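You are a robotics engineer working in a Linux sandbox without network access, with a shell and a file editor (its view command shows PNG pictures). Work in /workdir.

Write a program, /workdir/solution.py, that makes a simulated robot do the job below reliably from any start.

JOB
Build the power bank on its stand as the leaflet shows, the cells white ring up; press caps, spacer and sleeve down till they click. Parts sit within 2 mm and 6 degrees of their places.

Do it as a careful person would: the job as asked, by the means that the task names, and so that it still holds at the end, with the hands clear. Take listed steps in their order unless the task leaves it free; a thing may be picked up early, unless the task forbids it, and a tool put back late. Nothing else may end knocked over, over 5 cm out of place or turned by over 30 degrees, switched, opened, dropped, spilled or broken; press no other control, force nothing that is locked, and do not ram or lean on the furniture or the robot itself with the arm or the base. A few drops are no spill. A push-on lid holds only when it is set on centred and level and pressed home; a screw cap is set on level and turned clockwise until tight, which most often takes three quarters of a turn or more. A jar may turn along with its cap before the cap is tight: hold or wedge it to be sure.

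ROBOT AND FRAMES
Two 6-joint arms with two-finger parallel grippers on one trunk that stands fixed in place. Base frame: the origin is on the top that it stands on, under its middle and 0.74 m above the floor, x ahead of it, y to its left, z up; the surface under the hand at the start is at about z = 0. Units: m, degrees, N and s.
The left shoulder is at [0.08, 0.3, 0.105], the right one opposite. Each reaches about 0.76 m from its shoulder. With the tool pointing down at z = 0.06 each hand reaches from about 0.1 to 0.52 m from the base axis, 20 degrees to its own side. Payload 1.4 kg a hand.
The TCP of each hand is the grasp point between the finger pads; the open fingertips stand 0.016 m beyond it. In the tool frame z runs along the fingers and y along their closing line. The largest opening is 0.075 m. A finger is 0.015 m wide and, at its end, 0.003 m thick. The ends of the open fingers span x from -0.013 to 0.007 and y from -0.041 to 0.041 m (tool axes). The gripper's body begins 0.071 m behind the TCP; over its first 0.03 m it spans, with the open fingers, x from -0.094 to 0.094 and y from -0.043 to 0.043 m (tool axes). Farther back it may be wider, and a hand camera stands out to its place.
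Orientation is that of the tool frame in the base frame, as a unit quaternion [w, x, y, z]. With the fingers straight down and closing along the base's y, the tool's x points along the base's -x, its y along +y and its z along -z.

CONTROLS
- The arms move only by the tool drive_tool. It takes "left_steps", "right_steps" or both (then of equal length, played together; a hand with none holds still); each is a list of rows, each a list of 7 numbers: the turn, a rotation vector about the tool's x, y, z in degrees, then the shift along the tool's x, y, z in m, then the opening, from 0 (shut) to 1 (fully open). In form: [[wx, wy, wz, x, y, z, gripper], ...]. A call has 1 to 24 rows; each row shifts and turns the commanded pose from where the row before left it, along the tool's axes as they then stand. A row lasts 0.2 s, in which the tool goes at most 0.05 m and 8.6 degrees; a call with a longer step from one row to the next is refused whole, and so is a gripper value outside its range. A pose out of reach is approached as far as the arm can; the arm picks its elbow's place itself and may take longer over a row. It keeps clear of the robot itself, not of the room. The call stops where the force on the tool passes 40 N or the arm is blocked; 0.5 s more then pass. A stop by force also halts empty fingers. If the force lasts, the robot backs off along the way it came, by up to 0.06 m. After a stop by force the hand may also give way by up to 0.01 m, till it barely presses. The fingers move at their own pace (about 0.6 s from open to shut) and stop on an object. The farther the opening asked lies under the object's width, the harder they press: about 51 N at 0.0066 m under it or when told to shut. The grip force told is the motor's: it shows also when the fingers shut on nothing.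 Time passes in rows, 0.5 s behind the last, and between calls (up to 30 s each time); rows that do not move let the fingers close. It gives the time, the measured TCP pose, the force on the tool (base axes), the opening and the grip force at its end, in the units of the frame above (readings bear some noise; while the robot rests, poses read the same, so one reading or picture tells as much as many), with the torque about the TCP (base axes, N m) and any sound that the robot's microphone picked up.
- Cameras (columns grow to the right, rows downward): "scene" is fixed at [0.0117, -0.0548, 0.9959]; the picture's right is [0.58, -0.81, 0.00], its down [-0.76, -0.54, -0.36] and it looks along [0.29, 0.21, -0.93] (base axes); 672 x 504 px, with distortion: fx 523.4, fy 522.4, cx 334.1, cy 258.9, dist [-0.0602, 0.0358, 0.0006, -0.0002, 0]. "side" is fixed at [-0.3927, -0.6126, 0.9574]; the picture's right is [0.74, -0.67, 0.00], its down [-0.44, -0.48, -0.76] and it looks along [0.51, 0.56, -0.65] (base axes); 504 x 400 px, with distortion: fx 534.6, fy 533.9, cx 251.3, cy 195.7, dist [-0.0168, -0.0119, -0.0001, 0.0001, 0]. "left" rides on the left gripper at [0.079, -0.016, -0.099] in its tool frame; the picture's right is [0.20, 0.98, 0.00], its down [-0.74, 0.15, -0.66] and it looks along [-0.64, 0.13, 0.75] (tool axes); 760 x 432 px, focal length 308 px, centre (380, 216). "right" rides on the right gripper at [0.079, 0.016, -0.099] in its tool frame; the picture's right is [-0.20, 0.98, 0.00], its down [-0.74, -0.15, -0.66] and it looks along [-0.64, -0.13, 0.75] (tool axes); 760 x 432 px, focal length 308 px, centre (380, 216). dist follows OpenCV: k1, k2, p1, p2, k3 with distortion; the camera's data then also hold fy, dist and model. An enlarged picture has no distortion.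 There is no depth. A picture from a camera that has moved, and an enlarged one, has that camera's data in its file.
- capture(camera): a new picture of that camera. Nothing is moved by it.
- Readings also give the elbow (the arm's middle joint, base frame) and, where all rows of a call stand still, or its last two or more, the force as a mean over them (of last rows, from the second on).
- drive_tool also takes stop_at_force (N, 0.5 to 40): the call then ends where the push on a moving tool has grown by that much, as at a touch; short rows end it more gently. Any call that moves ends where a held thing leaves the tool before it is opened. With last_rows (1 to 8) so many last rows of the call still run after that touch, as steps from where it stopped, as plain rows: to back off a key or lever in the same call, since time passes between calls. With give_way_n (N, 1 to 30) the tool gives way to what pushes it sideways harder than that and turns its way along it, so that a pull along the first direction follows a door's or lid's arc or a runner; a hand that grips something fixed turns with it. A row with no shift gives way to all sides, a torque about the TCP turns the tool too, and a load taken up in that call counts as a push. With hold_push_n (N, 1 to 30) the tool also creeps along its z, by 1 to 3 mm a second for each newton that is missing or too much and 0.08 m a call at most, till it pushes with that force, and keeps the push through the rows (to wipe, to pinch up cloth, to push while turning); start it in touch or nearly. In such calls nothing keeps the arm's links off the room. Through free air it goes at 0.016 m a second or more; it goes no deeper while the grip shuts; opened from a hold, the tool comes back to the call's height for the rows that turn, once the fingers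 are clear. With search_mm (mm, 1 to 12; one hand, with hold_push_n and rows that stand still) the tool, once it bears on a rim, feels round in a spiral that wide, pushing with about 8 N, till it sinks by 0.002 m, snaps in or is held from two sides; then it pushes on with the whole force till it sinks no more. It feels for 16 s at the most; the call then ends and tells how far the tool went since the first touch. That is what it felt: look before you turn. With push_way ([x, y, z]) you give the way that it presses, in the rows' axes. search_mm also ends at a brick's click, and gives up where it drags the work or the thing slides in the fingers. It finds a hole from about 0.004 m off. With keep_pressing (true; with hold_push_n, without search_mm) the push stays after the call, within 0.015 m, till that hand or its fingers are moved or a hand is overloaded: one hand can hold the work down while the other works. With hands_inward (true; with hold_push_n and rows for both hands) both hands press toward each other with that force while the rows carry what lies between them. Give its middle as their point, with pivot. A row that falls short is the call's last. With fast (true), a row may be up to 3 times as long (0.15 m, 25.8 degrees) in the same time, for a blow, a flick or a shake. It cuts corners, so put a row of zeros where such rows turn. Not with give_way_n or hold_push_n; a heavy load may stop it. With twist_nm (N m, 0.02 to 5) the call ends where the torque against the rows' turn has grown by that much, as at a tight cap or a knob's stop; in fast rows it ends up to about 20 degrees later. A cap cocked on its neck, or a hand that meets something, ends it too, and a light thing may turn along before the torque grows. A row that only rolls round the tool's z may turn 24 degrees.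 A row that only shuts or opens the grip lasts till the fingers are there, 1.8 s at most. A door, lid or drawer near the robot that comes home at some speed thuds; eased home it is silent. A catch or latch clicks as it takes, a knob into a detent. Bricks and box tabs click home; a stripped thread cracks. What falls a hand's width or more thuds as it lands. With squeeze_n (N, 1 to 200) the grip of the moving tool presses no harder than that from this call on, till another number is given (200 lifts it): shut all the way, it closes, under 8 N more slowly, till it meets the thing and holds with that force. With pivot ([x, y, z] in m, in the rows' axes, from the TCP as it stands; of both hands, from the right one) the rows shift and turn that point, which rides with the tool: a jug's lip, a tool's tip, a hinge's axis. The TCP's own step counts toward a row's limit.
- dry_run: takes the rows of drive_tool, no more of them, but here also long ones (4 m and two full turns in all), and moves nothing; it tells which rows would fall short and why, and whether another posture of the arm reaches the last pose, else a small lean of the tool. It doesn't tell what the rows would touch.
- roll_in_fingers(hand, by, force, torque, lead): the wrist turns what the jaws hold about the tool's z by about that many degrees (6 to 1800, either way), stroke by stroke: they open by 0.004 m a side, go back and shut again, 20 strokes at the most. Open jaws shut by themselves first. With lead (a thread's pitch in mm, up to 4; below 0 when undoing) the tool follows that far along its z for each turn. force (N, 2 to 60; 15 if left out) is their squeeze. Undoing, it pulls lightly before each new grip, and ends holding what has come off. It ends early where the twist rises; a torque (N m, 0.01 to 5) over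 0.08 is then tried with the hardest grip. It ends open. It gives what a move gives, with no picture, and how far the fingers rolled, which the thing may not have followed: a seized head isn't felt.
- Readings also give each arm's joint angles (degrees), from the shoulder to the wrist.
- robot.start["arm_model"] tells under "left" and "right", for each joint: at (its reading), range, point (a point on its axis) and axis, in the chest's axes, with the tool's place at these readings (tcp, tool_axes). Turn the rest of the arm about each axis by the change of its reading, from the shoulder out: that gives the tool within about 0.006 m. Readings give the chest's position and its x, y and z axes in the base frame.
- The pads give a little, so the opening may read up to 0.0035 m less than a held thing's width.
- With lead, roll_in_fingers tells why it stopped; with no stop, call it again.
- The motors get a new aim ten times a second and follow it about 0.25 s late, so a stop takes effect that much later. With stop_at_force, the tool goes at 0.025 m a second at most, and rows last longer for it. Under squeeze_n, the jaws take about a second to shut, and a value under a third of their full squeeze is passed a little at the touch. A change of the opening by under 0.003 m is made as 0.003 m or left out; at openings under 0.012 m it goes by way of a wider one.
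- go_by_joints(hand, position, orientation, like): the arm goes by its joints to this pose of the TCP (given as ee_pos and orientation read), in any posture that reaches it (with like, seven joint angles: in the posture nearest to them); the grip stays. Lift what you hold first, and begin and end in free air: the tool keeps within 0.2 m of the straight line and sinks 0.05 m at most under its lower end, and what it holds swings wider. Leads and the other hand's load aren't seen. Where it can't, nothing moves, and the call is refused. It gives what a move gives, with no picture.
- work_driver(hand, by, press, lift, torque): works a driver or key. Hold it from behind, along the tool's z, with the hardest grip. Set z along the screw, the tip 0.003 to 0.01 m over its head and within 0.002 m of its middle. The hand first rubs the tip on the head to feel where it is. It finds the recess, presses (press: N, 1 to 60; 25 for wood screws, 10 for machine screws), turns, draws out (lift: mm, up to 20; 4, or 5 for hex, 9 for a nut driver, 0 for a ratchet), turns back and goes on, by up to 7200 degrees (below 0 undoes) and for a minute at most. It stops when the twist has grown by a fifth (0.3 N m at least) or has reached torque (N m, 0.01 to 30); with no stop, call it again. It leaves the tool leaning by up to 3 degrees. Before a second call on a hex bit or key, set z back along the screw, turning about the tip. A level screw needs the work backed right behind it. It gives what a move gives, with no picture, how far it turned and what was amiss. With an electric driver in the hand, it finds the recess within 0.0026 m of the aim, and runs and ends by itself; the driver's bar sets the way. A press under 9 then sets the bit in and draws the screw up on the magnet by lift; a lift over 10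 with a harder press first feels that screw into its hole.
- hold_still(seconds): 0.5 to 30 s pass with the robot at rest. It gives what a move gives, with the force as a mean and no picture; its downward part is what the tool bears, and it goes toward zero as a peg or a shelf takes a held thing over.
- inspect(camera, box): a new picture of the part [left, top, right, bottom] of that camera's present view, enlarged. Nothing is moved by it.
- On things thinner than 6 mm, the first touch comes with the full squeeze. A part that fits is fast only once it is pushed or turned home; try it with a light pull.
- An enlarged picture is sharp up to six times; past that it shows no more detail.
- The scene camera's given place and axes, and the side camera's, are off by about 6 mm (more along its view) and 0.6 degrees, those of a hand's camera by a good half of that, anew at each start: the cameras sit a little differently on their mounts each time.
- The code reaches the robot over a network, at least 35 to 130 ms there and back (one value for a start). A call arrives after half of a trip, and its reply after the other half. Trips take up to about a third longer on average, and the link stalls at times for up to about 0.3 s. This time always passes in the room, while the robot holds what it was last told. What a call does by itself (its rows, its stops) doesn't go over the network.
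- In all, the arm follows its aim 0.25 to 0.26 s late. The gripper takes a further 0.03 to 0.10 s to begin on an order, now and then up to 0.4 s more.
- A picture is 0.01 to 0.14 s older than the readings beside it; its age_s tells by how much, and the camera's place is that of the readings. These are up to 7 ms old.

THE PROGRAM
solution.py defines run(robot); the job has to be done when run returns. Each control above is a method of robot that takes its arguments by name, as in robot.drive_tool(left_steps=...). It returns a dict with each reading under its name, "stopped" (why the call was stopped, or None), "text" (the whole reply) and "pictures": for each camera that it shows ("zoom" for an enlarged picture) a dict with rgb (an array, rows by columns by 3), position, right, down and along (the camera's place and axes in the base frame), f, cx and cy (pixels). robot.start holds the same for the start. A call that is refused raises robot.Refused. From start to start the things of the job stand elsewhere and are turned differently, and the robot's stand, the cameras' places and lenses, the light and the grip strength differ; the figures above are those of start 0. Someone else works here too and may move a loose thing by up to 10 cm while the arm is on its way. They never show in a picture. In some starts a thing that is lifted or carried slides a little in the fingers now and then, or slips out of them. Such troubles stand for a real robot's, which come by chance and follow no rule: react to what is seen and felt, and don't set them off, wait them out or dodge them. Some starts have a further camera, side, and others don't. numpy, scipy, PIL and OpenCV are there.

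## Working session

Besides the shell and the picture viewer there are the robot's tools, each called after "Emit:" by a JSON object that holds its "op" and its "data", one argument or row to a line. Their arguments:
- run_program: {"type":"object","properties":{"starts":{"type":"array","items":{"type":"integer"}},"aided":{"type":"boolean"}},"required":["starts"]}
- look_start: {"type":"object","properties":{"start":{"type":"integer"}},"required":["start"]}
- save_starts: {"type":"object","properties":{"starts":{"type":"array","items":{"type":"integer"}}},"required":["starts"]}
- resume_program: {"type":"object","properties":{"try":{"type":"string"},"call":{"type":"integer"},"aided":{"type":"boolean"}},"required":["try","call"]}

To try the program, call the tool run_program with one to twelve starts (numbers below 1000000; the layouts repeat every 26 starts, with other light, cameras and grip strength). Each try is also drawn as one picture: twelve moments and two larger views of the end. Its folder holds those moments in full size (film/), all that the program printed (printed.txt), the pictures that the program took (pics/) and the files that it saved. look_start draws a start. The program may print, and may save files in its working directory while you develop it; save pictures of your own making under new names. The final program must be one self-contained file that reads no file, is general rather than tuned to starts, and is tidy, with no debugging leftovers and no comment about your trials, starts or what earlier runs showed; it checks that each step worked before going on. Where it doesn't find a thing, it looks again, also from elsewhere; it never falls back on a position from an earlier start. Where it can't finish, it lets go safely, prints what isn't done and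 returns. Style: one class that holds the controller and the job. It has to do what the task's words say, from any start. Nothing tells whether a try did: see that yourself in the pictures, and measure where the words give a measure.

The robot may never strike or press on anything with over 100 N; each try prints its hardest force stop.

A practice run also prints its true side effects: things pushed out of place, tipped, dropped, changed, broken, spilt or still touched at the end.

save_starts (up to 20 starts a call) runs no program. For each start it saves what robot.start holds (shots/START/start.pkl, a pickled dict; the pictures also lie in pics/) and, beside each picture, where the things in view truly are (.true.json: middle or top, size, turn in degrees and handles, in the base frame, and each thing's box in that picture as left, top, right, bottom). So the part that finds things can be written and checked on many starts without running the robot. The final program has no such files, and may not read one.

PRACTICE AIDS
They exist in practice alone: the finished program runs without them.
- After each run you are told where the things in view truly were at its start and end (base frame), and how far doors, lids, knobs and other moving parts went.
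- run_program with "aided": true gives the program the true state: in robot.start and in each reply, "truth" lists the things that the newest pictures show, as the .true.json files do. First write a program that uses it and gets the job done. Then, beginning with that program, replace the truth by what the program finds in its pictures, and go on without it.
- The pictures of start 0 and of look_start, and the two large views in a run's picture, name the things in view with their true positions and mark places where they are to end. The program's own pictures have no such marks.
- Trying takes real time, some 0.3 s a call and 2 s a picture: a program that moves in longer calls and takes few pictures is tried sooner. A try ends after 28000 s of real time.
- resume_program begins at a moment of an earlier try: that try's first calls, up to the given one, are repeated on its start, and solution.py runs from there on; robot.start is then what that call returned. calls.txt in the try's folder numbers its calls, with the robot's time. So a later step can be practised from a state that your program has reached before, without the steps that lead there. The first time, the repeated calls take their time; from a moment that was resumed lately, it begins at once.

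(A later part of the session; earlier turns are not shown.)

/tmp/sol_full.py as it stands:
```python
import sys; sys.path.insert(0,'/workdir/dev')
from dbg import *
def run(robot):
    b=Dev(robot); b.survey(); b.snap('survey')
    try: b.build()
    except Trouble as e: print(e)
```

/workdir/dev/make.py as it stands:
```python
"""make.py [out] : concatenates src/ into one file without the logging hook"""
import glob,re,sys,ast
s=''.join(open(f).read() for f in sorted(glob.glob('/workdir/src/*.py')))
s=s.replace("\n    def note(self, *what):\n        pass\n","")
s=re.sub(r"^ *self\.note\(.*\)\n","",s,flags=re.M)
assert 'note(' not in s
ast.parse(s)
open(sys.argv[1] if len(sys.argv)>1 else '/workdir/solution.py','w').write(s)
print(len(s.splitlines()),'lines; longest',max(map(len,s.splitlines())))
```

View /workdir/runs/069_start232/film.png

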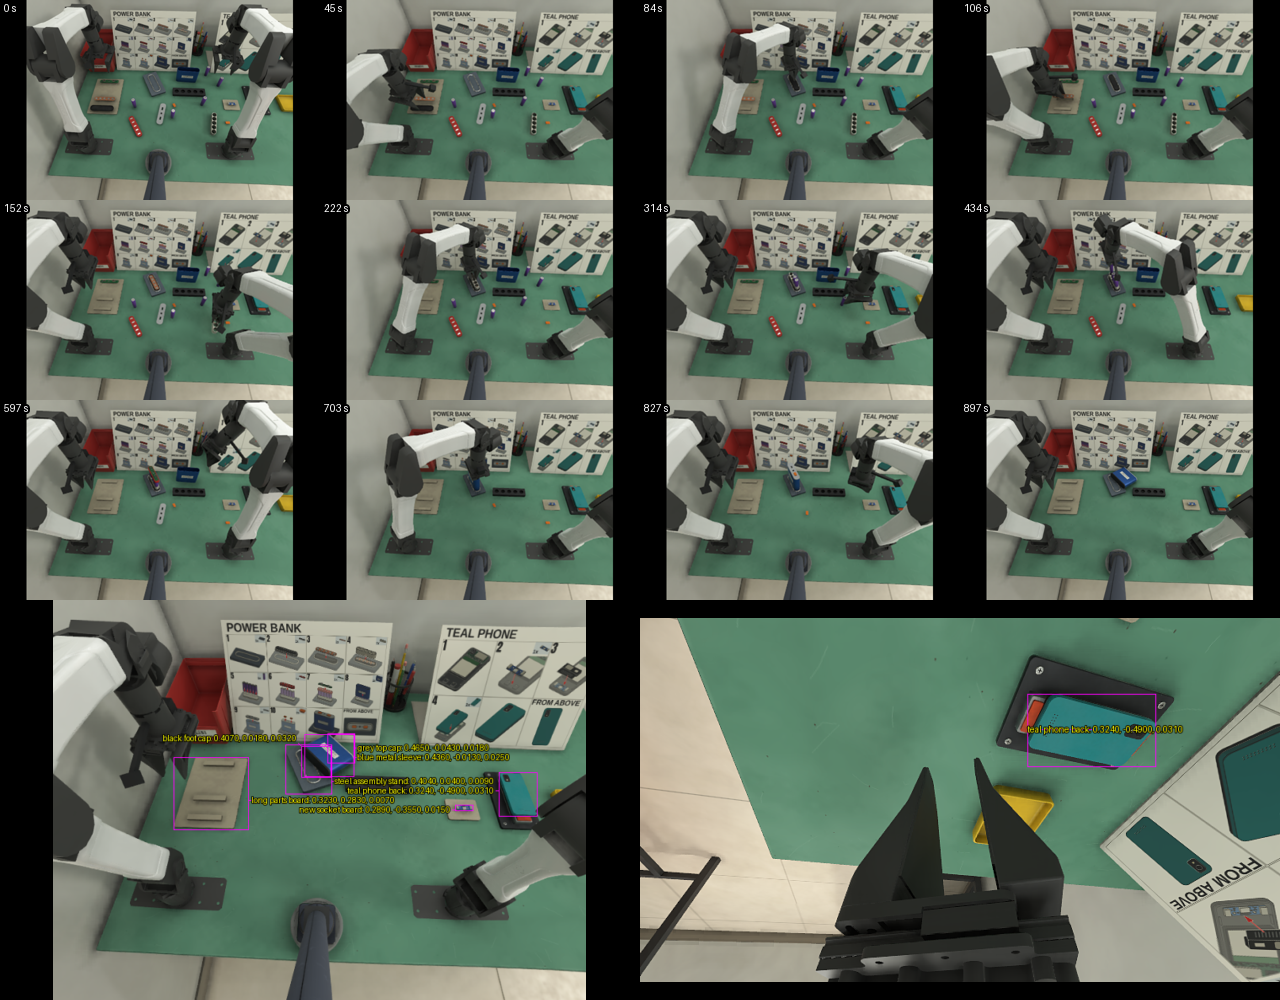

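```bash
cd /workdir; tail -32 runs/069_start232/calls.txt | cut -c1-260; ls runs/069_start232/pics | tail -20; ls runs/069_start232 runs/069_start232/film
```

```text
528 867.7 s drive_tool
529 867.7 s inspect
530 868.8 s drive_tool
531 869.9 s drive_tool
532 871.6 s drive_tool
533 871.7 s inspect
534 874.1 s drive_tool
535 875.5 s drive_tool
536 875.6 s inspect
537 877.5 s drive_tool
538 879.1 s drive_tool
539 880.0 s drive_tool
540 881.0 s drive_tool
541 881.9 s drive_tool
542 882.9 s drive_tool
543 883.8 s drive_tool
544 884.8 s drive_tool
545 885.9 s drive_tool
546 887.7 s drive_tool
547 888.8 s drive_tool
548 894.3 s drive_tool
549 896.4 s drive_tool
550 896.5 s capture
551 896.6 s inspect
552 896.7 s inspect
553 896.7 s inspect
554 896.8 s inspect
555 896.8 s inspect
556 896.9 s inspect
557 897.0 s inspect
558 897.0 s inspect
559 897.0 s inspect
601_scene.json
601_scene.png
602_zoom.json
602_zoom.png
603_zoom.json
603_zoom.png
604_zoom.json
604_zoom.png
605_zoom.json
605_zoom.png
606_zoom.json
606_zoom.png
607_zoom.json
607_zoom.png
608_zoom.json
608_zoom.png
609_zoom.json
609_zoom.png
610_zoom.json
610_zoom.png
runs/069_start232:
calls.txt
film
film.png
pics
printed.txt
solution.py

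runs/069_start232/film:
00_0s.png
01_45s.png
02_84s.png
03_106s.png
04_152s.png
05_222s.png
06_314s.png
07_434s.png
08_597s.png
09_703s.png
10_827s.png
11_897s.png
```

```bash
cd /workdir; ls runs/069_start232/pics | grep png | tail -28 | tr '\n' ' '; cat dev/pics.py; sed -n 505,530p runs/069_start232/calls.txt
```

```text
512_zoom.png 515_zoom.png 519_zoom.png 522_zoom.png 537_zoom.png 540_zoom.png 546_zoom.png 552_zoom.png 557_zoom.png 564_zoom.png 566_zoom.png 571_zoom.png 572_zoom.png 574_zoom.png 576_zoom.png 579_zoom.png 584_zoom.png 587_zoom.png 601_scene.png 602_zoom.png 603_zoom.png 604_zoom.png 605_zoom.png 606_zoom.png 607_zoom.png 608_zoom.png 609_zoom.png 610_zoom.png import sys,glob,cv2,numpy as np
run=sys.argv[1]; ns=[int(x) for x in sys.argv[2].split(',')]; cols=int(sys.argv[3]) if len(sys.argv)>3 else 3
W=int(sys.argv[4]) if len(sys.argv)>4 else 520
ims=[]
for n in ns:
    f=sorted(glob.glob(f'/workdir/runs/{run}/pics/{n:03d}_*.png'))[0]
    im=cv2.imread(f); im=cv2.resize(im,(W,int(W*im.shape[0]/im.shape[1])),interpolation=cv2.INTER_AREA)
    im=(255*(im/255.)**.8).astype(np.uint8)
    H=int(W*.6); o=np.zeros((H,W,3),np.uint8)
    if im.shape[0]>H: im=cv2.resize(im,(int(W*H/im.shape[0]),H),interpolation=cv2.INTER_AREA)
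    o[:im.shape[0],:im.shape[1]]=im
    cv2.putText(o,str(n),(5,20),0,.7,(0,255,255),2); ims.append(o)
while len(ims)%cols: ims.append(np.zeros_like(ims[0]))
cv2.imwrite('/workdir/v/a.png',np.vstack([np.hstack(ims[i:i+cols]) for i in range(0,len(ims),cols)]))
505 819.0 s drive_tool
506 820.0 s drive_tool
507 821.7 s drive_tool
508 821.8 s inspect
509 827.3 s drive_tool
510 832.6 s drive_tool
511 833.6 s drive_tool
512 839.0 s drive_tool
513 842.0 s drive_tool
514 842.0 s inspect
515 843.7 s drive_tool
516 843.7 s inspect
517 845.5 s drive_tool
518 848.3 s drive_tool
519 850.0 s drive_tool
520 855.3 s drive_tool
521 855.4 s inspect
522 855.5 s inspect
523 861.1 s drive_tool
524 861.2 s inspect
525 864.6 s drive_tool
526 864.7 s inspect
527 866.9 s drive_tool
528 867.7 s drive_tool
529 867.7 s inspect
530 868.8 s drive_tool
```

```bash
cd /workdir; python3 dev/pics.py 069_start232 564,566,571,572,574,576,579,584,587,601,602,603 3 520
```

```text
(no output)
```

View /workdir/v/a.png

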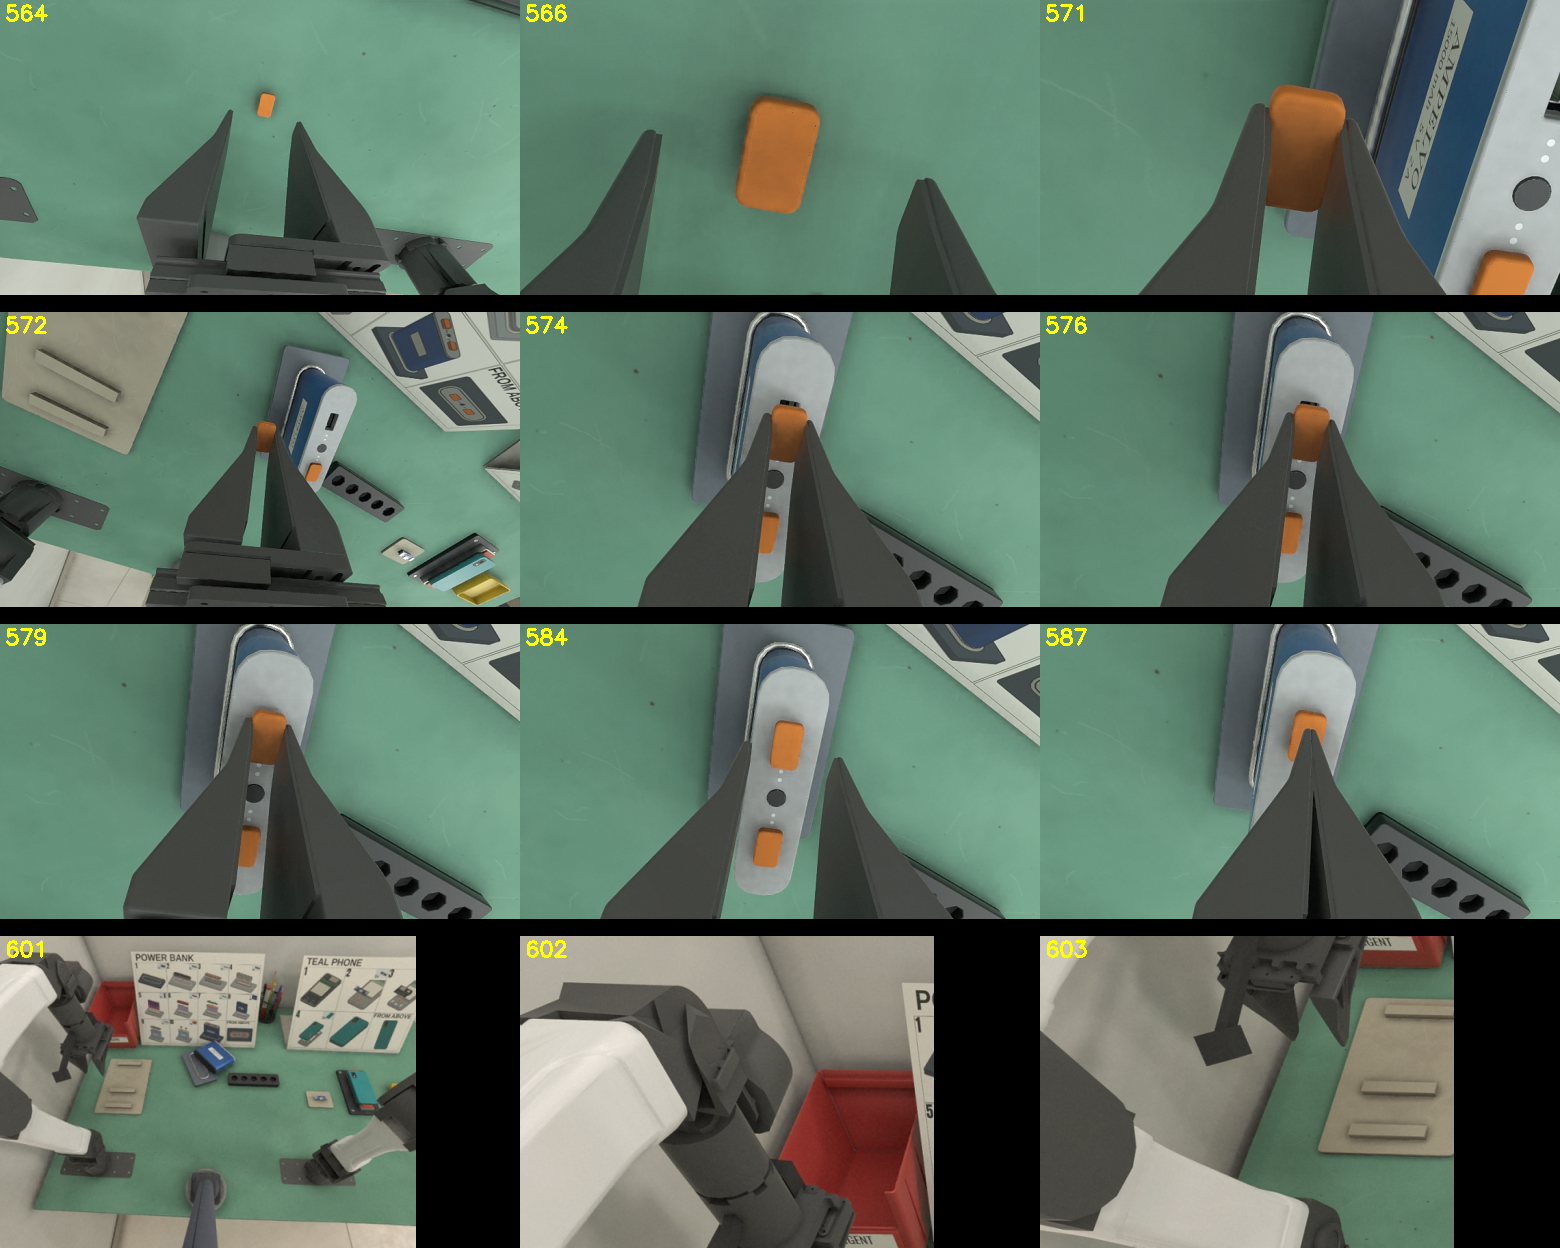

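```bash
cd /workdir; cp solution.py dev/cand_069.py; cat > solution.py <<'E'
def run(robot):
    s = robot.start
    print({k: v for k, v in s.items() if k.startswith('right') or k in ('stopped', 'sound')})
    print(s['text'][:900])
    robot.capture(camera='scene')
    robot.capture(camera='right')
E
```

```text
(no output)
```

Emit:
{"op": "resume_program", "data": {
  "try": "069_start232",
  "call": 544
}}

```text
start 232: the program ran to its end; ended at 885 s after 2 calls; force stops 0; side effects: bank dust0 is still touched; picture: runs/070_start232/film.png
truly, at the start (base frame, m): steel assembly stand middle [0.404, 0.04, 0.009], turned 24.0 degrees; copper contact plate middle [0.295, 0.282, 0.015], turned -90.0 degrees; purple round cell middle [0.411, -0.31, 0.033], turned -80.0 degrees; purple round cell middle [0.262, 0.126, 0.033], turned -52.0 degrees; purple round cell middle [0.484, -0.252, 0.033], turned -3.0 degrees; purple round cell middle [0.286, -0.207, 0.033], turned -118.0 degrees; purple round cell middle [0.212, -0.057, 0.033], turned 90.0 degrees; red cell bridge middle [0.157, 0.112, 0.008], turned -149.0 degrees; green charger board middle [0.407, 0.283, 0.018], turned -90.0 degrees; black foot cap middle [0.239, 0.282, 0.018], turned -90.0 degrees; white cell spacer middle [0.179, -0.246, 0.011], turned 169.0 degrees; blue metal sleeve middle [0.441, -0.136, 0.043], turned -93.0 degrees; grey top cap middle [0.226, -0.005, 0.004], turned 171.0 degrees; orange dust cap middle [0.189, -0.316, 0.005], turned -86.0 degrees; orange dust cap middle [0.274, -0.067, 0.005], turned 21.0 degrees; long parts board middle [0.323, 0.283, 0.007], turned -90.0 degrees
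truly, at the end (base frame, m): steel assembly stand middle [0.404, 0.04, 0.009], turned 24.0 degrees; copper contact plate middle [0.409, 0.035, 0.03], turned -145.0 degrees; purple round cell middle [0.456, 0.045, 0.055], turned -122.0 degrees; purple round cell middle [0.386, -0.001, 0.063], turned -123.0 degrees; purple round cell middle [0.438, 0.033, 0.057], turned -7.0 degrees; purple round cell middle [0.404, 0.01, 0.061], turned 124.0 degrees; red cell bridge middle [0.432, 0.01, 0.086], turned -146.0 degrees; green charger board middle [0.435, 0.006, 0.093], turned -146.0 degrees; black foot cap middle [0.408, 0.036, 0.029], turned -146.0 degrees; blue metal sleeve middle [0.423, 0.019, 0.066], turned -146.0 degrees; grey top cap middle [0.438, 0.003, 0.102], turned 34.0 degrees; orange dust cap middle [0.461, 0.016, 0.103], turned -146.0 degrees; orange dust cap middle [0.418, -0.013, 0.107], turned 34.0 degrees; leaflet middle [0.598, 0.05, 0.133], turned -90.0 degrees; teal phone back middle [0.324, -0.49, 0.031], turned -90.0 degrees; black cell holder middle [0.354, -0.145, 0.008], turned -90.0 degrees
{'stopped': None, 'right_ee_pos': [0.1611, -0.4773, 0.1689], 'right_orientation': [0.029, 0.504, 0.863, -0.014], 'right_contact_force': [-0.7, -0.8, -0.6], 'right_torque': [0.03, 0.04, 0.03], 'right_width': 0.026, 'right_finger_force': 0.0, 'right_joint angles': [-60.5, -7.8, 0.0, 101.2, 82.8, 89.7, 0.1], 'right_elbow': [0.0519, -0.286, 0.367]}
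clock: 884.8
left_ee_pos: [0.4535, 0.0343, 0.1252]
left_orientation: [0.083, 0.952, 0.245, 0.166]
left_contact_force: [-1.5, -3.7, 12.7]
left_torque: [-0.07, 0.02, 0.03]
left_width: 0.0
left_finger_force: 0.3
left_joint angles: [42.7, 24.5, 0.0, 80.8, 56.0, 100.7, -110.2]
left_elbow: [0.1549, 0.2119, 0.3449]
right_ee_pos: [0.1611, -0.4773, 0.1689]
right_orientation: [0.029, 0.504, 0.863, -0.014]
right_contact_force: [-0.7, -0.8, -0.6]
right_torque: [0.03, 0.04, 0.03]
right_width: 0.026
right_finger_force: 0.0
right_joint angles: [-60.5, -7.8, 0.0, 101.2, 82.8, 89.7, 0.1]
right_elbow: [0.0519, -0.286, 0.367]
left joints allow a turn about the tool's z of: [0.0, -230.0]
chest position: [-0.0002, -0.0001, 0.1049]
chest axes: [[1.0, 0.0, 0.0002], [0.0, 1.0, 0.0], [-0.0002, 0.0, 1.0]]
head pan, tilt: [2.1, 58.9]
heard: snap, pop
```

```bash
cd /workdir; cat solution.py | head; ls runs | tail -3; grep -n "def send" -A62 src/g_class.py; grep -n "def give" -A8 src/*.py; grep -n "def touching" -A8 src/*.py
```

```text
def run(robot):
    s = robot.start
    print({k: v for k, v in s.items() if k.startswith('right') or k in ('stopped', 'sound')})
    print(s['text'][:900])
    robot.capture(camera='scene')
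    robot.capture(camera='right')
069_start234
069_start235
070_start232
600:    def send(self, hand, aims, **options):
601-        """Leads the arm's command through the given joint angles. Close to the robot's body it asks first."""
602-        path = [hand.aim]
603-        for goal in aims:
604-            splits = (np.linspace(path[-1], goal, count) for count in itertools.count(2))
605-            path += list(next(split for split in splits if np.all(strides(hand.base, split) <= 1.05))[1:])
606-        for first in range(0, len(path) - 1, 24):
607-            stretch = np.array(path[first:first + 25])
608-            rows = {hand.name + '_steps': [[*(d[3:] / DEG).tolist(), *d[:3].tolist(), hand.opening / OPEN]
609-                                           for d in steps(hand.base, stretch)]}
610-            close = hand.anchored and body_room(hand, stretch).min() < 0.015
611-            if close and 'fall short' in self.robot.dry_run(**rows)['text']:
612-                self.caution = min(self.caution + CAUTION, 4 * CAUTION)
613-                raise Trouble(f'the {hand.name} arm would meet the robot')
614-            self.take_reading(self.robot.drive_tool(**rows, **options))
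615-            if self.reading['stopped'] or 'out of reach' in self.reading['text']:
616-                hand.aim, hand.anchored = hand.read, False
617-                for holder in self.hands:
618-                    if holder.held and f'{holder.name} hand): the held thing left' in self.reading['text']:
619-                        self.lose(holder)
620-                raise Trouble(f'the {hand.name} arm was stopped: {self.reading["stopped"] or "out of reach"}')
621-            hand.aim = stretch[-1]
622-
623-    def follow(self, hand, goals, scatter=2.0, **options):
624-        """Leads each joint through the goals, ahead of them by the angle that its friction takes. What is
625-        missed at the end corrects the tracked command and the friction, unless scatter is None (in touch)."""
626-        goals = np.array(goals)
627-        still = np.abs(goals - hand.read).max(0) < 0.06 * DEG
628-        aims, at, side, run, total = [], hand.read, np.zeros(6), np.zeros(6), 0
629-        for goal in goals:
630-            way = np.where(still | (np.abs(goal - at) < 1e-6), side, np.sign(goal - at))
631-            run, total = np.abs(goal - at) + run * (way == side), total + np.abs(goal - at).max()
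632-            at, side = goal, way
633-            aims.append(np.clip(goal + hand.sag + hand.friction * side, *LIMITS))
634-        trail = np.array([hand.aim] + aims)
635-        try:
636-            self.send(hand, aims, **options)
637-            if scatter and strides(hand.base, [hand.read, goals[-1]]).max() > 0.8:
638-                hand.anchored = False
639-                raise Trouble(f'the {hand.name} arm is blocked')
640-        except Trouble:
641-            if 'left the tool' not in self.reading['text']:
642-                self.send(hand, trail[max(np.abs(trail - hand.read).sum(1).argmin() - 1, 0)::-1])
643-            raise
644-        hand.lag_cov += np.diag([0.2 * DEG, 0.12 * DEG]) ** 2 * total
645-        if scatter and self.push(hand) < TOUCH:
646-            rates = np.c_[np.ones(6), side] * (run > 0.8 * DEG)[:, None]
647-            PH = np.einsum('jab,jb->ja', hand.lag_cov, rates)
648-            gain = PH / (np.sum(PH * rates, 1) + (scatter * SCATTER) ** 2)[:, None]
649-            change = gain * np.clip(goals[-1] - hand.read, -2 * DEG, 2 * DEG)[:, None]
650-            hand.lag_cov -= gain[:, :, None] * PH[:, None]
651-            hand.sag = np.clip(hand.sag + change[:, 0], -3.5 * DEG, 3.5 * DEG)
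652-            hand.friction = np.clip(hand.friction + change[:, 1], 0.3 * FRICTION, 2 * FRICTION)
653-
654-    def move(self, hand, stops, pace=1.0, **options):
655-        """Turns the joints to each stop in turn, easing in and out."""
656-        goals = [hand.read]
657-        for stop in stops:
658-            count = int(strides(hand.base, np.linspace(goals[-1], stop, 5)).sum(0).max() * 1.6 / pace) + 2
659-            goals += list(goals[-1] + np.outer(eased(count), stop - goals[-1]))
660-        self.follow(hand, goals[1:], **options)
661-
662-    def glide(self, hand, X, speed=0.03, start=None, **options):
src/g_class.py:703:    def give(self, hand):
src/g_class.py-704-        """How far the command has to lie under what the tool bears on for a push of a few newtons."""
src/g_class.py-705-        return np.clip(0.07 * self.reach(hand) ** 2, 0.004, 0.012)
src/g_class.py-706-
src/g_class.py-707-    def grip(self, hand, opening, **options):
src/g_class.py-708-        hand.opening = float(np.clip(opening, 0, OPEN))
src/g_class.py-709-        self.send(hand, [hand.aim], **options)
src/g_class.py-710-
src/g_class.py-711-    def posture(self, hand, X):
src/f_job.py:162:def touching(X):
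src/f_job.py-163-    """The tool pose X, shifted till the lowest part of its closed fingertips is at the origin."""
src/f_job.py-164-    corners = apply(X, [(6 * MM, 0, TIP), (-5 * MM, 0, TIP)])
src/f_job.py-165-    return frame(p=-corners[corners[:, 2] < corners[:, 2].min() + MM].mean(0)) @ X
src/f_job.py-166-
src/f_job.py-167-
src/f_job.py-168-RAKES = np.array([shift(z=2.5 * MM) @ touching(turn(EZ, yaw * DEG) @ turn(EY, lean * DEG) @ turn(EX, roll * DEG) @ DOWN)
src/f_job.py-169-                  for yaw in range(0, 360, 15) for lean in range(-30, 31, 15) for roll in range(-48, 49, 12)])
src/f_job.py-170-CLOSED_FINGERS = np.array([(x, y * (2.5 + 0.2 * up), 16 - up)
```

```bash
cd /workdir; cat > solution.py <<'E'
def run(robot):
    s = robot.start
    print([l for l in s['text'].split('\n') if l.startswith(('left_', 'heard', 'clock', 'stop'))])
    robot.capture(camera='left')
E
cp solution.py dev/sol_peek.py
```

```text
(no output)
```

Emit:
{"op": "resume_program", "data": {
  "try": "069_start232",
  "call": 543
}}

```text
start 232: the program ran to its end; ended at 884 s after 1 calls; force stops 0; side effects: bank dust0 is still touched; picture: runs/071_start232/film.png
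truly, at the start (base frame, m): steel assembly stand middle [0.404, 0.04, 0.009], turned 24.0 degrees; copper contact plate middle [0.295, 0.282, 0.015], turned -90.0 degrees; purple round cell middle [0.411, -0.31, 0.033], turned -80.0 degrees; purple round cell middle [0.262, 0.126, 0.033], turned -52.0 degrees; purple round cell middle [0.484, -0.252, 0.033], turned -3.0 degrees; purple round cell middle [0.286, -0.207, 0.033], turned -118.0 degrees; purple round cell middle [0.212, -0.057, 0.033], turned 90.0 degrees; red cell bridge middle [0.157, 0.112, 0.008], turned -149.0 degrees; green charger board middle [0.407, 0.283, 0.018], turned -90.0 degrees; black foot cap middle [0.239, 0.282, 0.018], turned -90.0 degrees; white cell spacer middle [0.179, -0.246, 0.011], turned 169.0 degrees; blue metal sleeve middle [0.441, -0.136, 0.043], turned -93.0 degrees; grey top cap middle [0.226, -0.005, 0.004], turned 171.0 degrees; orange dust cap middle [0.189, -0.316, 0.005], turned -86.0 degrees; orange dust cap middle [0.274, -0.067, 0.005], turned 21.0 degrees; long parts board middle [0.323, 0.283, 0.007], turned -90.0 degrees
truly, at the end (base frame, m): steel assembly stand middle [0.404, 0.04, 0.009], turned 24.0 degrees; copper contact plate middle [0.403, 0.04, 0.021], turned -156.0 degrees; purple round cell middle [0.442, 0.057, 0.054], turned -129.0 degrees; purple round cell middle [0.365, 0.023, 0.055], turned -128.0 degrees; purple round cell middle [0.423, 0.048, 0.054], turned -21.0 degrees; purple round cell middle [0.385, 0.031, 0.055], turned 117.0 degrees; red cell bridge middle [0.404, 0.04, 0.087], turned -156.0 degrees; green charger board middle [0.404, 0.04, 0.095], turned -156.0 degrees; black foot cap middle [0.404, 0.04, 0.019], turned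 -156.0 degrees; blue metal sleeve middle [0.404, 0.04, 0.062], turned -157.0 degrees; grey top cap middle [0.404, 0.04, 0.105], turned 23.0 degrees; orange dust cap middle [0.428, 0.05, 0.108], turned -157.0 degrees; orange dust cap middle [0.381, 0.029, 0.109], turned 23.0 degrees; leaflet middle [0.598, 0.05, 0.133], turned -90.0 degrees; teal phone back middle [0.324, -0.49, 0.031], turned -90.0 degrees; new socket board middle [0.289, -0.355, 0.015], turned -90.0 degrees
['clock: 883.8', 'left_ee_pos: [0.4271, 0.0576, 0.1264]', 'left_orientation: [0.027, 0.962, 0.245, 0.12]', 'left_contact_force: [-8.4, 0.7, 19.6]', 'left_torque: [-0.01, 0.22, -0.04]', 'left_width: 0.0', 'left_finger_force: 0.1', 'left_joint angles: [42.5, 23.9, 0.0, 78.9, 67.1, 99.9, -109.7]', 'left_elbow: [0.1529, 0.2139, 0.3459]']
```

Emit:
{"op": "resume_program", "data": {
  "try": "069_start232",
  "call": 541
}}

```text
start 232: the program ran to its end; ended at 882 s after 1 calls; force stops 0; side effects: bank dust0 is still touched; picture: runs/072_start232/film.png
truly, at the start (base frame, m): steel assembly stand middle [0.404, 0.04, 0.009], turned 24.0 degrees; copper contact plate middle [0.295, 0.282, 0.015], turned -90.0 degrees; purple round cell middle [0.411, -0.31, 0.033], turned -80.0 degrees; purple round cell middle [0.262, 0.126, 0.033], turned -52.0 degrees; purple round cell middle [0.484, -0.252, 0.033], turned -3.0 degrees; purple round cell middle [0.286, -0.207, 0.033], turned -118.0 degrees; purple round cell middle [0.212, -0.057, 0.033], turned 90.0 degrees; red cell bridge middle [0.157, 0.112, 0.008], turned -149.0 degrees; green charger board middle [0.407, 0.283, 0.018], turned -90.0 degrees; black foot cap middle [0.239, 0.282, 0.018], turned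 -90.0 degrees; white cell spacer middle [0.179, -0.246, 0.011], turned 169.0 degrees; blue metal sleeve middle [0.441, -0.136, 0.043], turned -93.0 degrees; grey top cap middle [0.226, -0.005, 0.004], turned 171.0 degrees; orange dust cap middle [0.189, -0.316, 0.005], turned -86.0 degrees; orange dust cap middle [0.274, -0.067, 0.005], turned 21.0 degrees; long parts board middle [0.323, 0.283, 0.007], turned -90.0 degrees
truly, at the end (base frame, m): steel assembly stand middle [0.404, 0.04, 0.009], turned 24.0 degrees; copper contact plate middle [0.403, 0.04, 0.021], turned -156.0 degrees; purple round cell middle [0.442, 0.057, 0.054], turned -129.0 degrees; purple round cell middle [0.365, 0.023, 0.055], turned -128.0 degrees; purple round cell middle [0.423, 0.048, 0.054], turned -21.0 degrees; purple round cell middle [0.385, 0.031, 0.055], turned 117.0 degrees; red cell bridge middle [0.404, 0.04, 0.087], turned -156.0 degrees; green charger board middle [0.404, 0.04, 0.095], turned -156.0 degrees; black foot cap middle [0.404, 0.04, 0.019], turned -156.0 degrees; blue metal sleeve middle [0.404, 0.04, 0.062], turned -157.0 degrees; grey top cap middle [0.404, 0.04, 0.105], turned 24.0 degrees; orange dust cap middle [0.428, 0.05, 0.109], turned -157.0 degrees; orange dust cap middle [0.38, 0.029, 0.108], turned 23.0 degrees; leaflet middle [0.598, 0.05, 0.133], turned -90.0 degrees; teal phone back middle [0.324, -0.49, 0.031], turned -90.0 degrees; new socket board middle [0.289, -0.355, 0.015], turned -90.0 degrees
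['clock: 881.9', 'left_ee_pos: [0.4276, 0.0579, 0.1283]', 'left_orientation: [0.019, 0.963, 0.247, 0.105]', 'left_contact_force: [-4.0, -0.6, 13.0]', 'left_torque: [-0.01, 0.14, -0.03]', 'left_width: 0.0', 'left_finger_force: 0.1', 'left_joint angles: [42.0, 25.6, 0.0, 75.3, 70.6, 98.8, -109.8]', 'left_elbow: [0.1599, 0.2099, 0.3429]']
```

Emit:
{"op": "resume_program", "data": {
  "try": "069_start232",
  "call": 538
}}

```text
start 232: the program ran to its end; ended at 879 s after 1 calls; force stops 0; side effects: bank dust0 is still touched; picture: runs/073_start232/film.png
truly, at the start (base frame, m): steel assembly stand middle [0.404, 0.04, 0.009], turned 24.0 degrees; copper contact plate middle [0.295, 0.282, 0.015], turned -90.0 degrees; purple round cell middle [0.411, -0.31, 0.033], turned -80.0 degrees; purple round cell middle [0.262, 0.126, 0.033], turned -52.0 degrees; purple round cell middle [0.484, -0.252, 0.033], turned -3.0 degrees; purple round cell middle [0.286, -0.207, 0.033], turned -118.0 degrees; purple round cell middle [0.212, -0.057, 0.033], turned 90.0 degrees; red cell bridge middle [0.157, 0.112, 0.008], turned -149.0 degrees; green charger board middle [0.407, 0.283, 0.018], turned -90.0 degrees; black foot cap middle [0.239, 0.282, 0.018], turned -90.0 degrees; white cell spacer middle [0.179, -0.246, 0.011], turned 169.0 degrees; blue metal sleeve middle [0.441, -0.136, 0.043], turned -93.0 degrees; grey top cap middle [0.226, -0.005, 0.004], turned 171.0 degrees; orange dust cap middle [0.189, -0.316, 0.005], turned -86.0 degrees; orange dust cap middle [0.274, -0.067, 0.005], turned 21.0 degrees; long parts board middle [0.323, 0.283, 0.007], turned -90.0 degrees
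truly, at the end (base frame, m): steel assembly stand middle [0.404, 0.04, 0.009], turned 24.0 degrees; copper contact plate middle [0.403, 0.04, 0.021], turned -156.0 degrees; purple round cell middle [0.442, 0.057, 0.054], turned -129.0 degrees; purple round cell middle [0.365, 0.023, 0.055], turned -128.0 degrees; purple round cell middle [0.423, 0.048, 0.054], turned -21.0 degrees; purple round cell middle [0.385, 0.031, 0.055], turned 117.0 degrees; red cell bridge middle [0.404, 0.04, 0.087], turned -156.0 degrees; green charger board middle [0.404, 0.04, 0.095], turned -156.0 degrees; black foot cap middle [0.404, 0.04, 0.019], turned -156.0 degrees; blue metal sleeve middle [0.404, 0.04, 0.062], turned -157.0 degrees; grey top cap middle [0.404, 0.04, 0.105], turned 24.0 degrees; orange dust cap middle [0.428, 0.05, 0.109], turned -157.0 degrees; orange dust cap middle [0.38, 0.029, 0.108], turned 23.0 degrees; leaflet middle [0.598, 0.05, 0.133], turned -90.0 degrees; teal phone back middle [0.324, -0.49, 0.031], turned -90.0 degrees; new socket board middle [0.289, -0.355, 0.015], turned -90.0 degrees
['clock: 879.1', 'left_ee_pos: [0.4283, 0.0574, 0.1309]', 'left_orientation: [-0.002, 0.965, 0.247, 0.084]', 'left_contact_force: [1.1, -1.6, 3.7]', 'left_torque: [0.0, 0.05, -0.03]', 'left_width: 0.0', 'left_finger_force: 0.2', 'left_joint angles: [41.8, 29.4, 0.0, 68.4, 77.0, 98.1, -109.8]', 'left_elbow: [0.1709, 0.1999, 0.3349]']
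```

```bash
cd /workdir; python3 dev/make.py
```

```text
2731 lines; longest 120
```

```bash
cd /workdir; cmp solution.py dev/cand_069.py && echo restored; cat src/b_arm.py; tail -90 dev/sol_full.py
```

```text
restored


# ---------------------------------------------------------------- the arms

UPPER_ARM, FOREARM, WRIST_LINK = 0.264, np.array([0.245, 0.0, 0.06]), 0.074
SHOULDER = np.array([0.02, 0.0, 0.1051])
WRIST_TO_TCP, WRIST_MOTOR = np.array([0.044, 0.0, 0.1662]), np.array([0.0, 0.0, 0.05])
TOOL_AT_ZERO = np.array([[0.0, 0.0, 1.0], [0.0, 1.0, 0.0], [-1.0, 0.0, 0.0]])
BASES = {'left': np.array([0.06, 0.3, 0.0]), 'right': np.array([0.06, -0.3, 0.0])}
OPEN = 0.075
LIMITS = np.array([[-145, -86, -84, -87, -86, -116], [145, 115, 82, 87, 86, 116]]) * DEG
STRETCHED = np.array([-180, -180, -58, -180, -180, -180]) * DEG


def about(axis, angle):
    """Rotation matrices about the x (0), y (1) or z (2) axis for an array of angles."""
    R = np.zeros(np.shape(angle) + (3, 3))
    i, j = (axis + 1) % 3, (axis + 2) % 3
    R[..., axis, axis] = 1
    R[..., i, i] = R[..., j, j] = np.cos(angle)
    R[..., j, i] = np.sin(angle)
    R[..., i, j] = -R[..., j, i]
    return R


def chain(base, q):
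    """Tool poses and the shoulder, elbow, forearm end, wrist and wrist motor points for arrays of joint angles."""
    q = np.asarray(q)
    R = about(2, q[..., 0])
    joints = [base + R @ SHOULDER]
    for k, link in ((1, EZ * UPPER_ARM), (2, FOREARM), (3, EX * WRIST_LINK)):
        R = R @ about(1, q[..., k])
        joints.append(joints[-1] + R @ link)
    joints.append(joints[-1] + R @ WRIST_MOTOR)
    R = R @ about(2, q[..., 4]) @ about(0, q[..., 5]) @ TOOL_AT_ZERO
    X = np.zeros(q.shape[:-1] + (4, 4))
    X[..., :3, :3], X[..., :3, 3], X[..., 3, 3] = R, joints[3] + R @ WRIST_TO_TCP, 1
    return X, np.stack(joints, -2)


def forward(base, q):
    return chain(base, q)[0]


def inverse(base, X):
    """Joint angles (elbow up) for arrays of tool poses; NaN where the arm is too short."""
    R = X[..., :3, :3]
    w = X[..., :3, 3] - R @ WRIST_TO_TCP - base
    q1 = np.arctan2(w[..., 1], w[..., 0])
    M = about(2, -q1) @ R @ TOOL_AT_ZERO.T
    pitch = np.arctan2(-M[..., 2, 0], M[..., 0, 0])
    a = np.hypot(w[..., 0], w[..., 1]) - WRIST_LINK * np.cos(pitch) - SHOULDER[0]
    b = w[..., 2] + WRIST_LINK * np.sin(pitch) - SHOULDER[2]
    fore = np.linalg.norm(FOREARM)
    c = (a * a + b * b - UPPER_ARM ** 2 - fore ** 2) / (2 * UPPER_ARM * fore)
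    bend = np.arccos(np.where(np.abs(c) < 0.98, c, np.nan))
    q2 = np.arctan2(a, b) - np.arctan2(fore * np.sin(bend), UPPER_ARM + fore * np.cos(bend))
    q3 = bend - np.arctan2(FOREARM[0], FOREARM[2])
    return np.stack([q1, q2, q3, pitch - q2 - q3, np.arcsin(np.clip(M[..., 1, 0], -1, 1)),
                     np.arctan2(-M[..., 1, 2], M[..., 1, 1])], -1)


def slack(q):
    """Distance of the joint angles from their nearest limit; negative where they are out of reach."""
    return np.nan_to_num(np.minimum(q - LIMITS[0], LIMITS[1] - q).min(-1), nan=-1.0)


def steps(base, path):
    """The tool's shifts and turns from each posture to the next."""
    X = forward(base, path)
    return np.array([offset(A, B) for A, B in zip(X, X[1:])])


def strides(base, path):
    """The lengths of those shifts and turns, as shares of a comfortable row."""
    return np.linalg.norm(steps(base, path).reshape(-1, 2, 3), axis=2) / [0.045, 8 * DEG]


def jacobian(base, q):
    """Motion of the tool along and about its own axes for each joint."""
    X = forward(base, np.vstack([q, q + 1e-5 * np.eye(6)]))
    return np.array([offset(X[0], Y) for Y in X[1:]]).T / 1e-5
import sys; sys.path.insert(0,'/workdir/dev')
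from dbg import *
class Full(Dev):
    def build(s): s.snap('survey'); super().build()
def run(robot):
    Full(robot).run()
```

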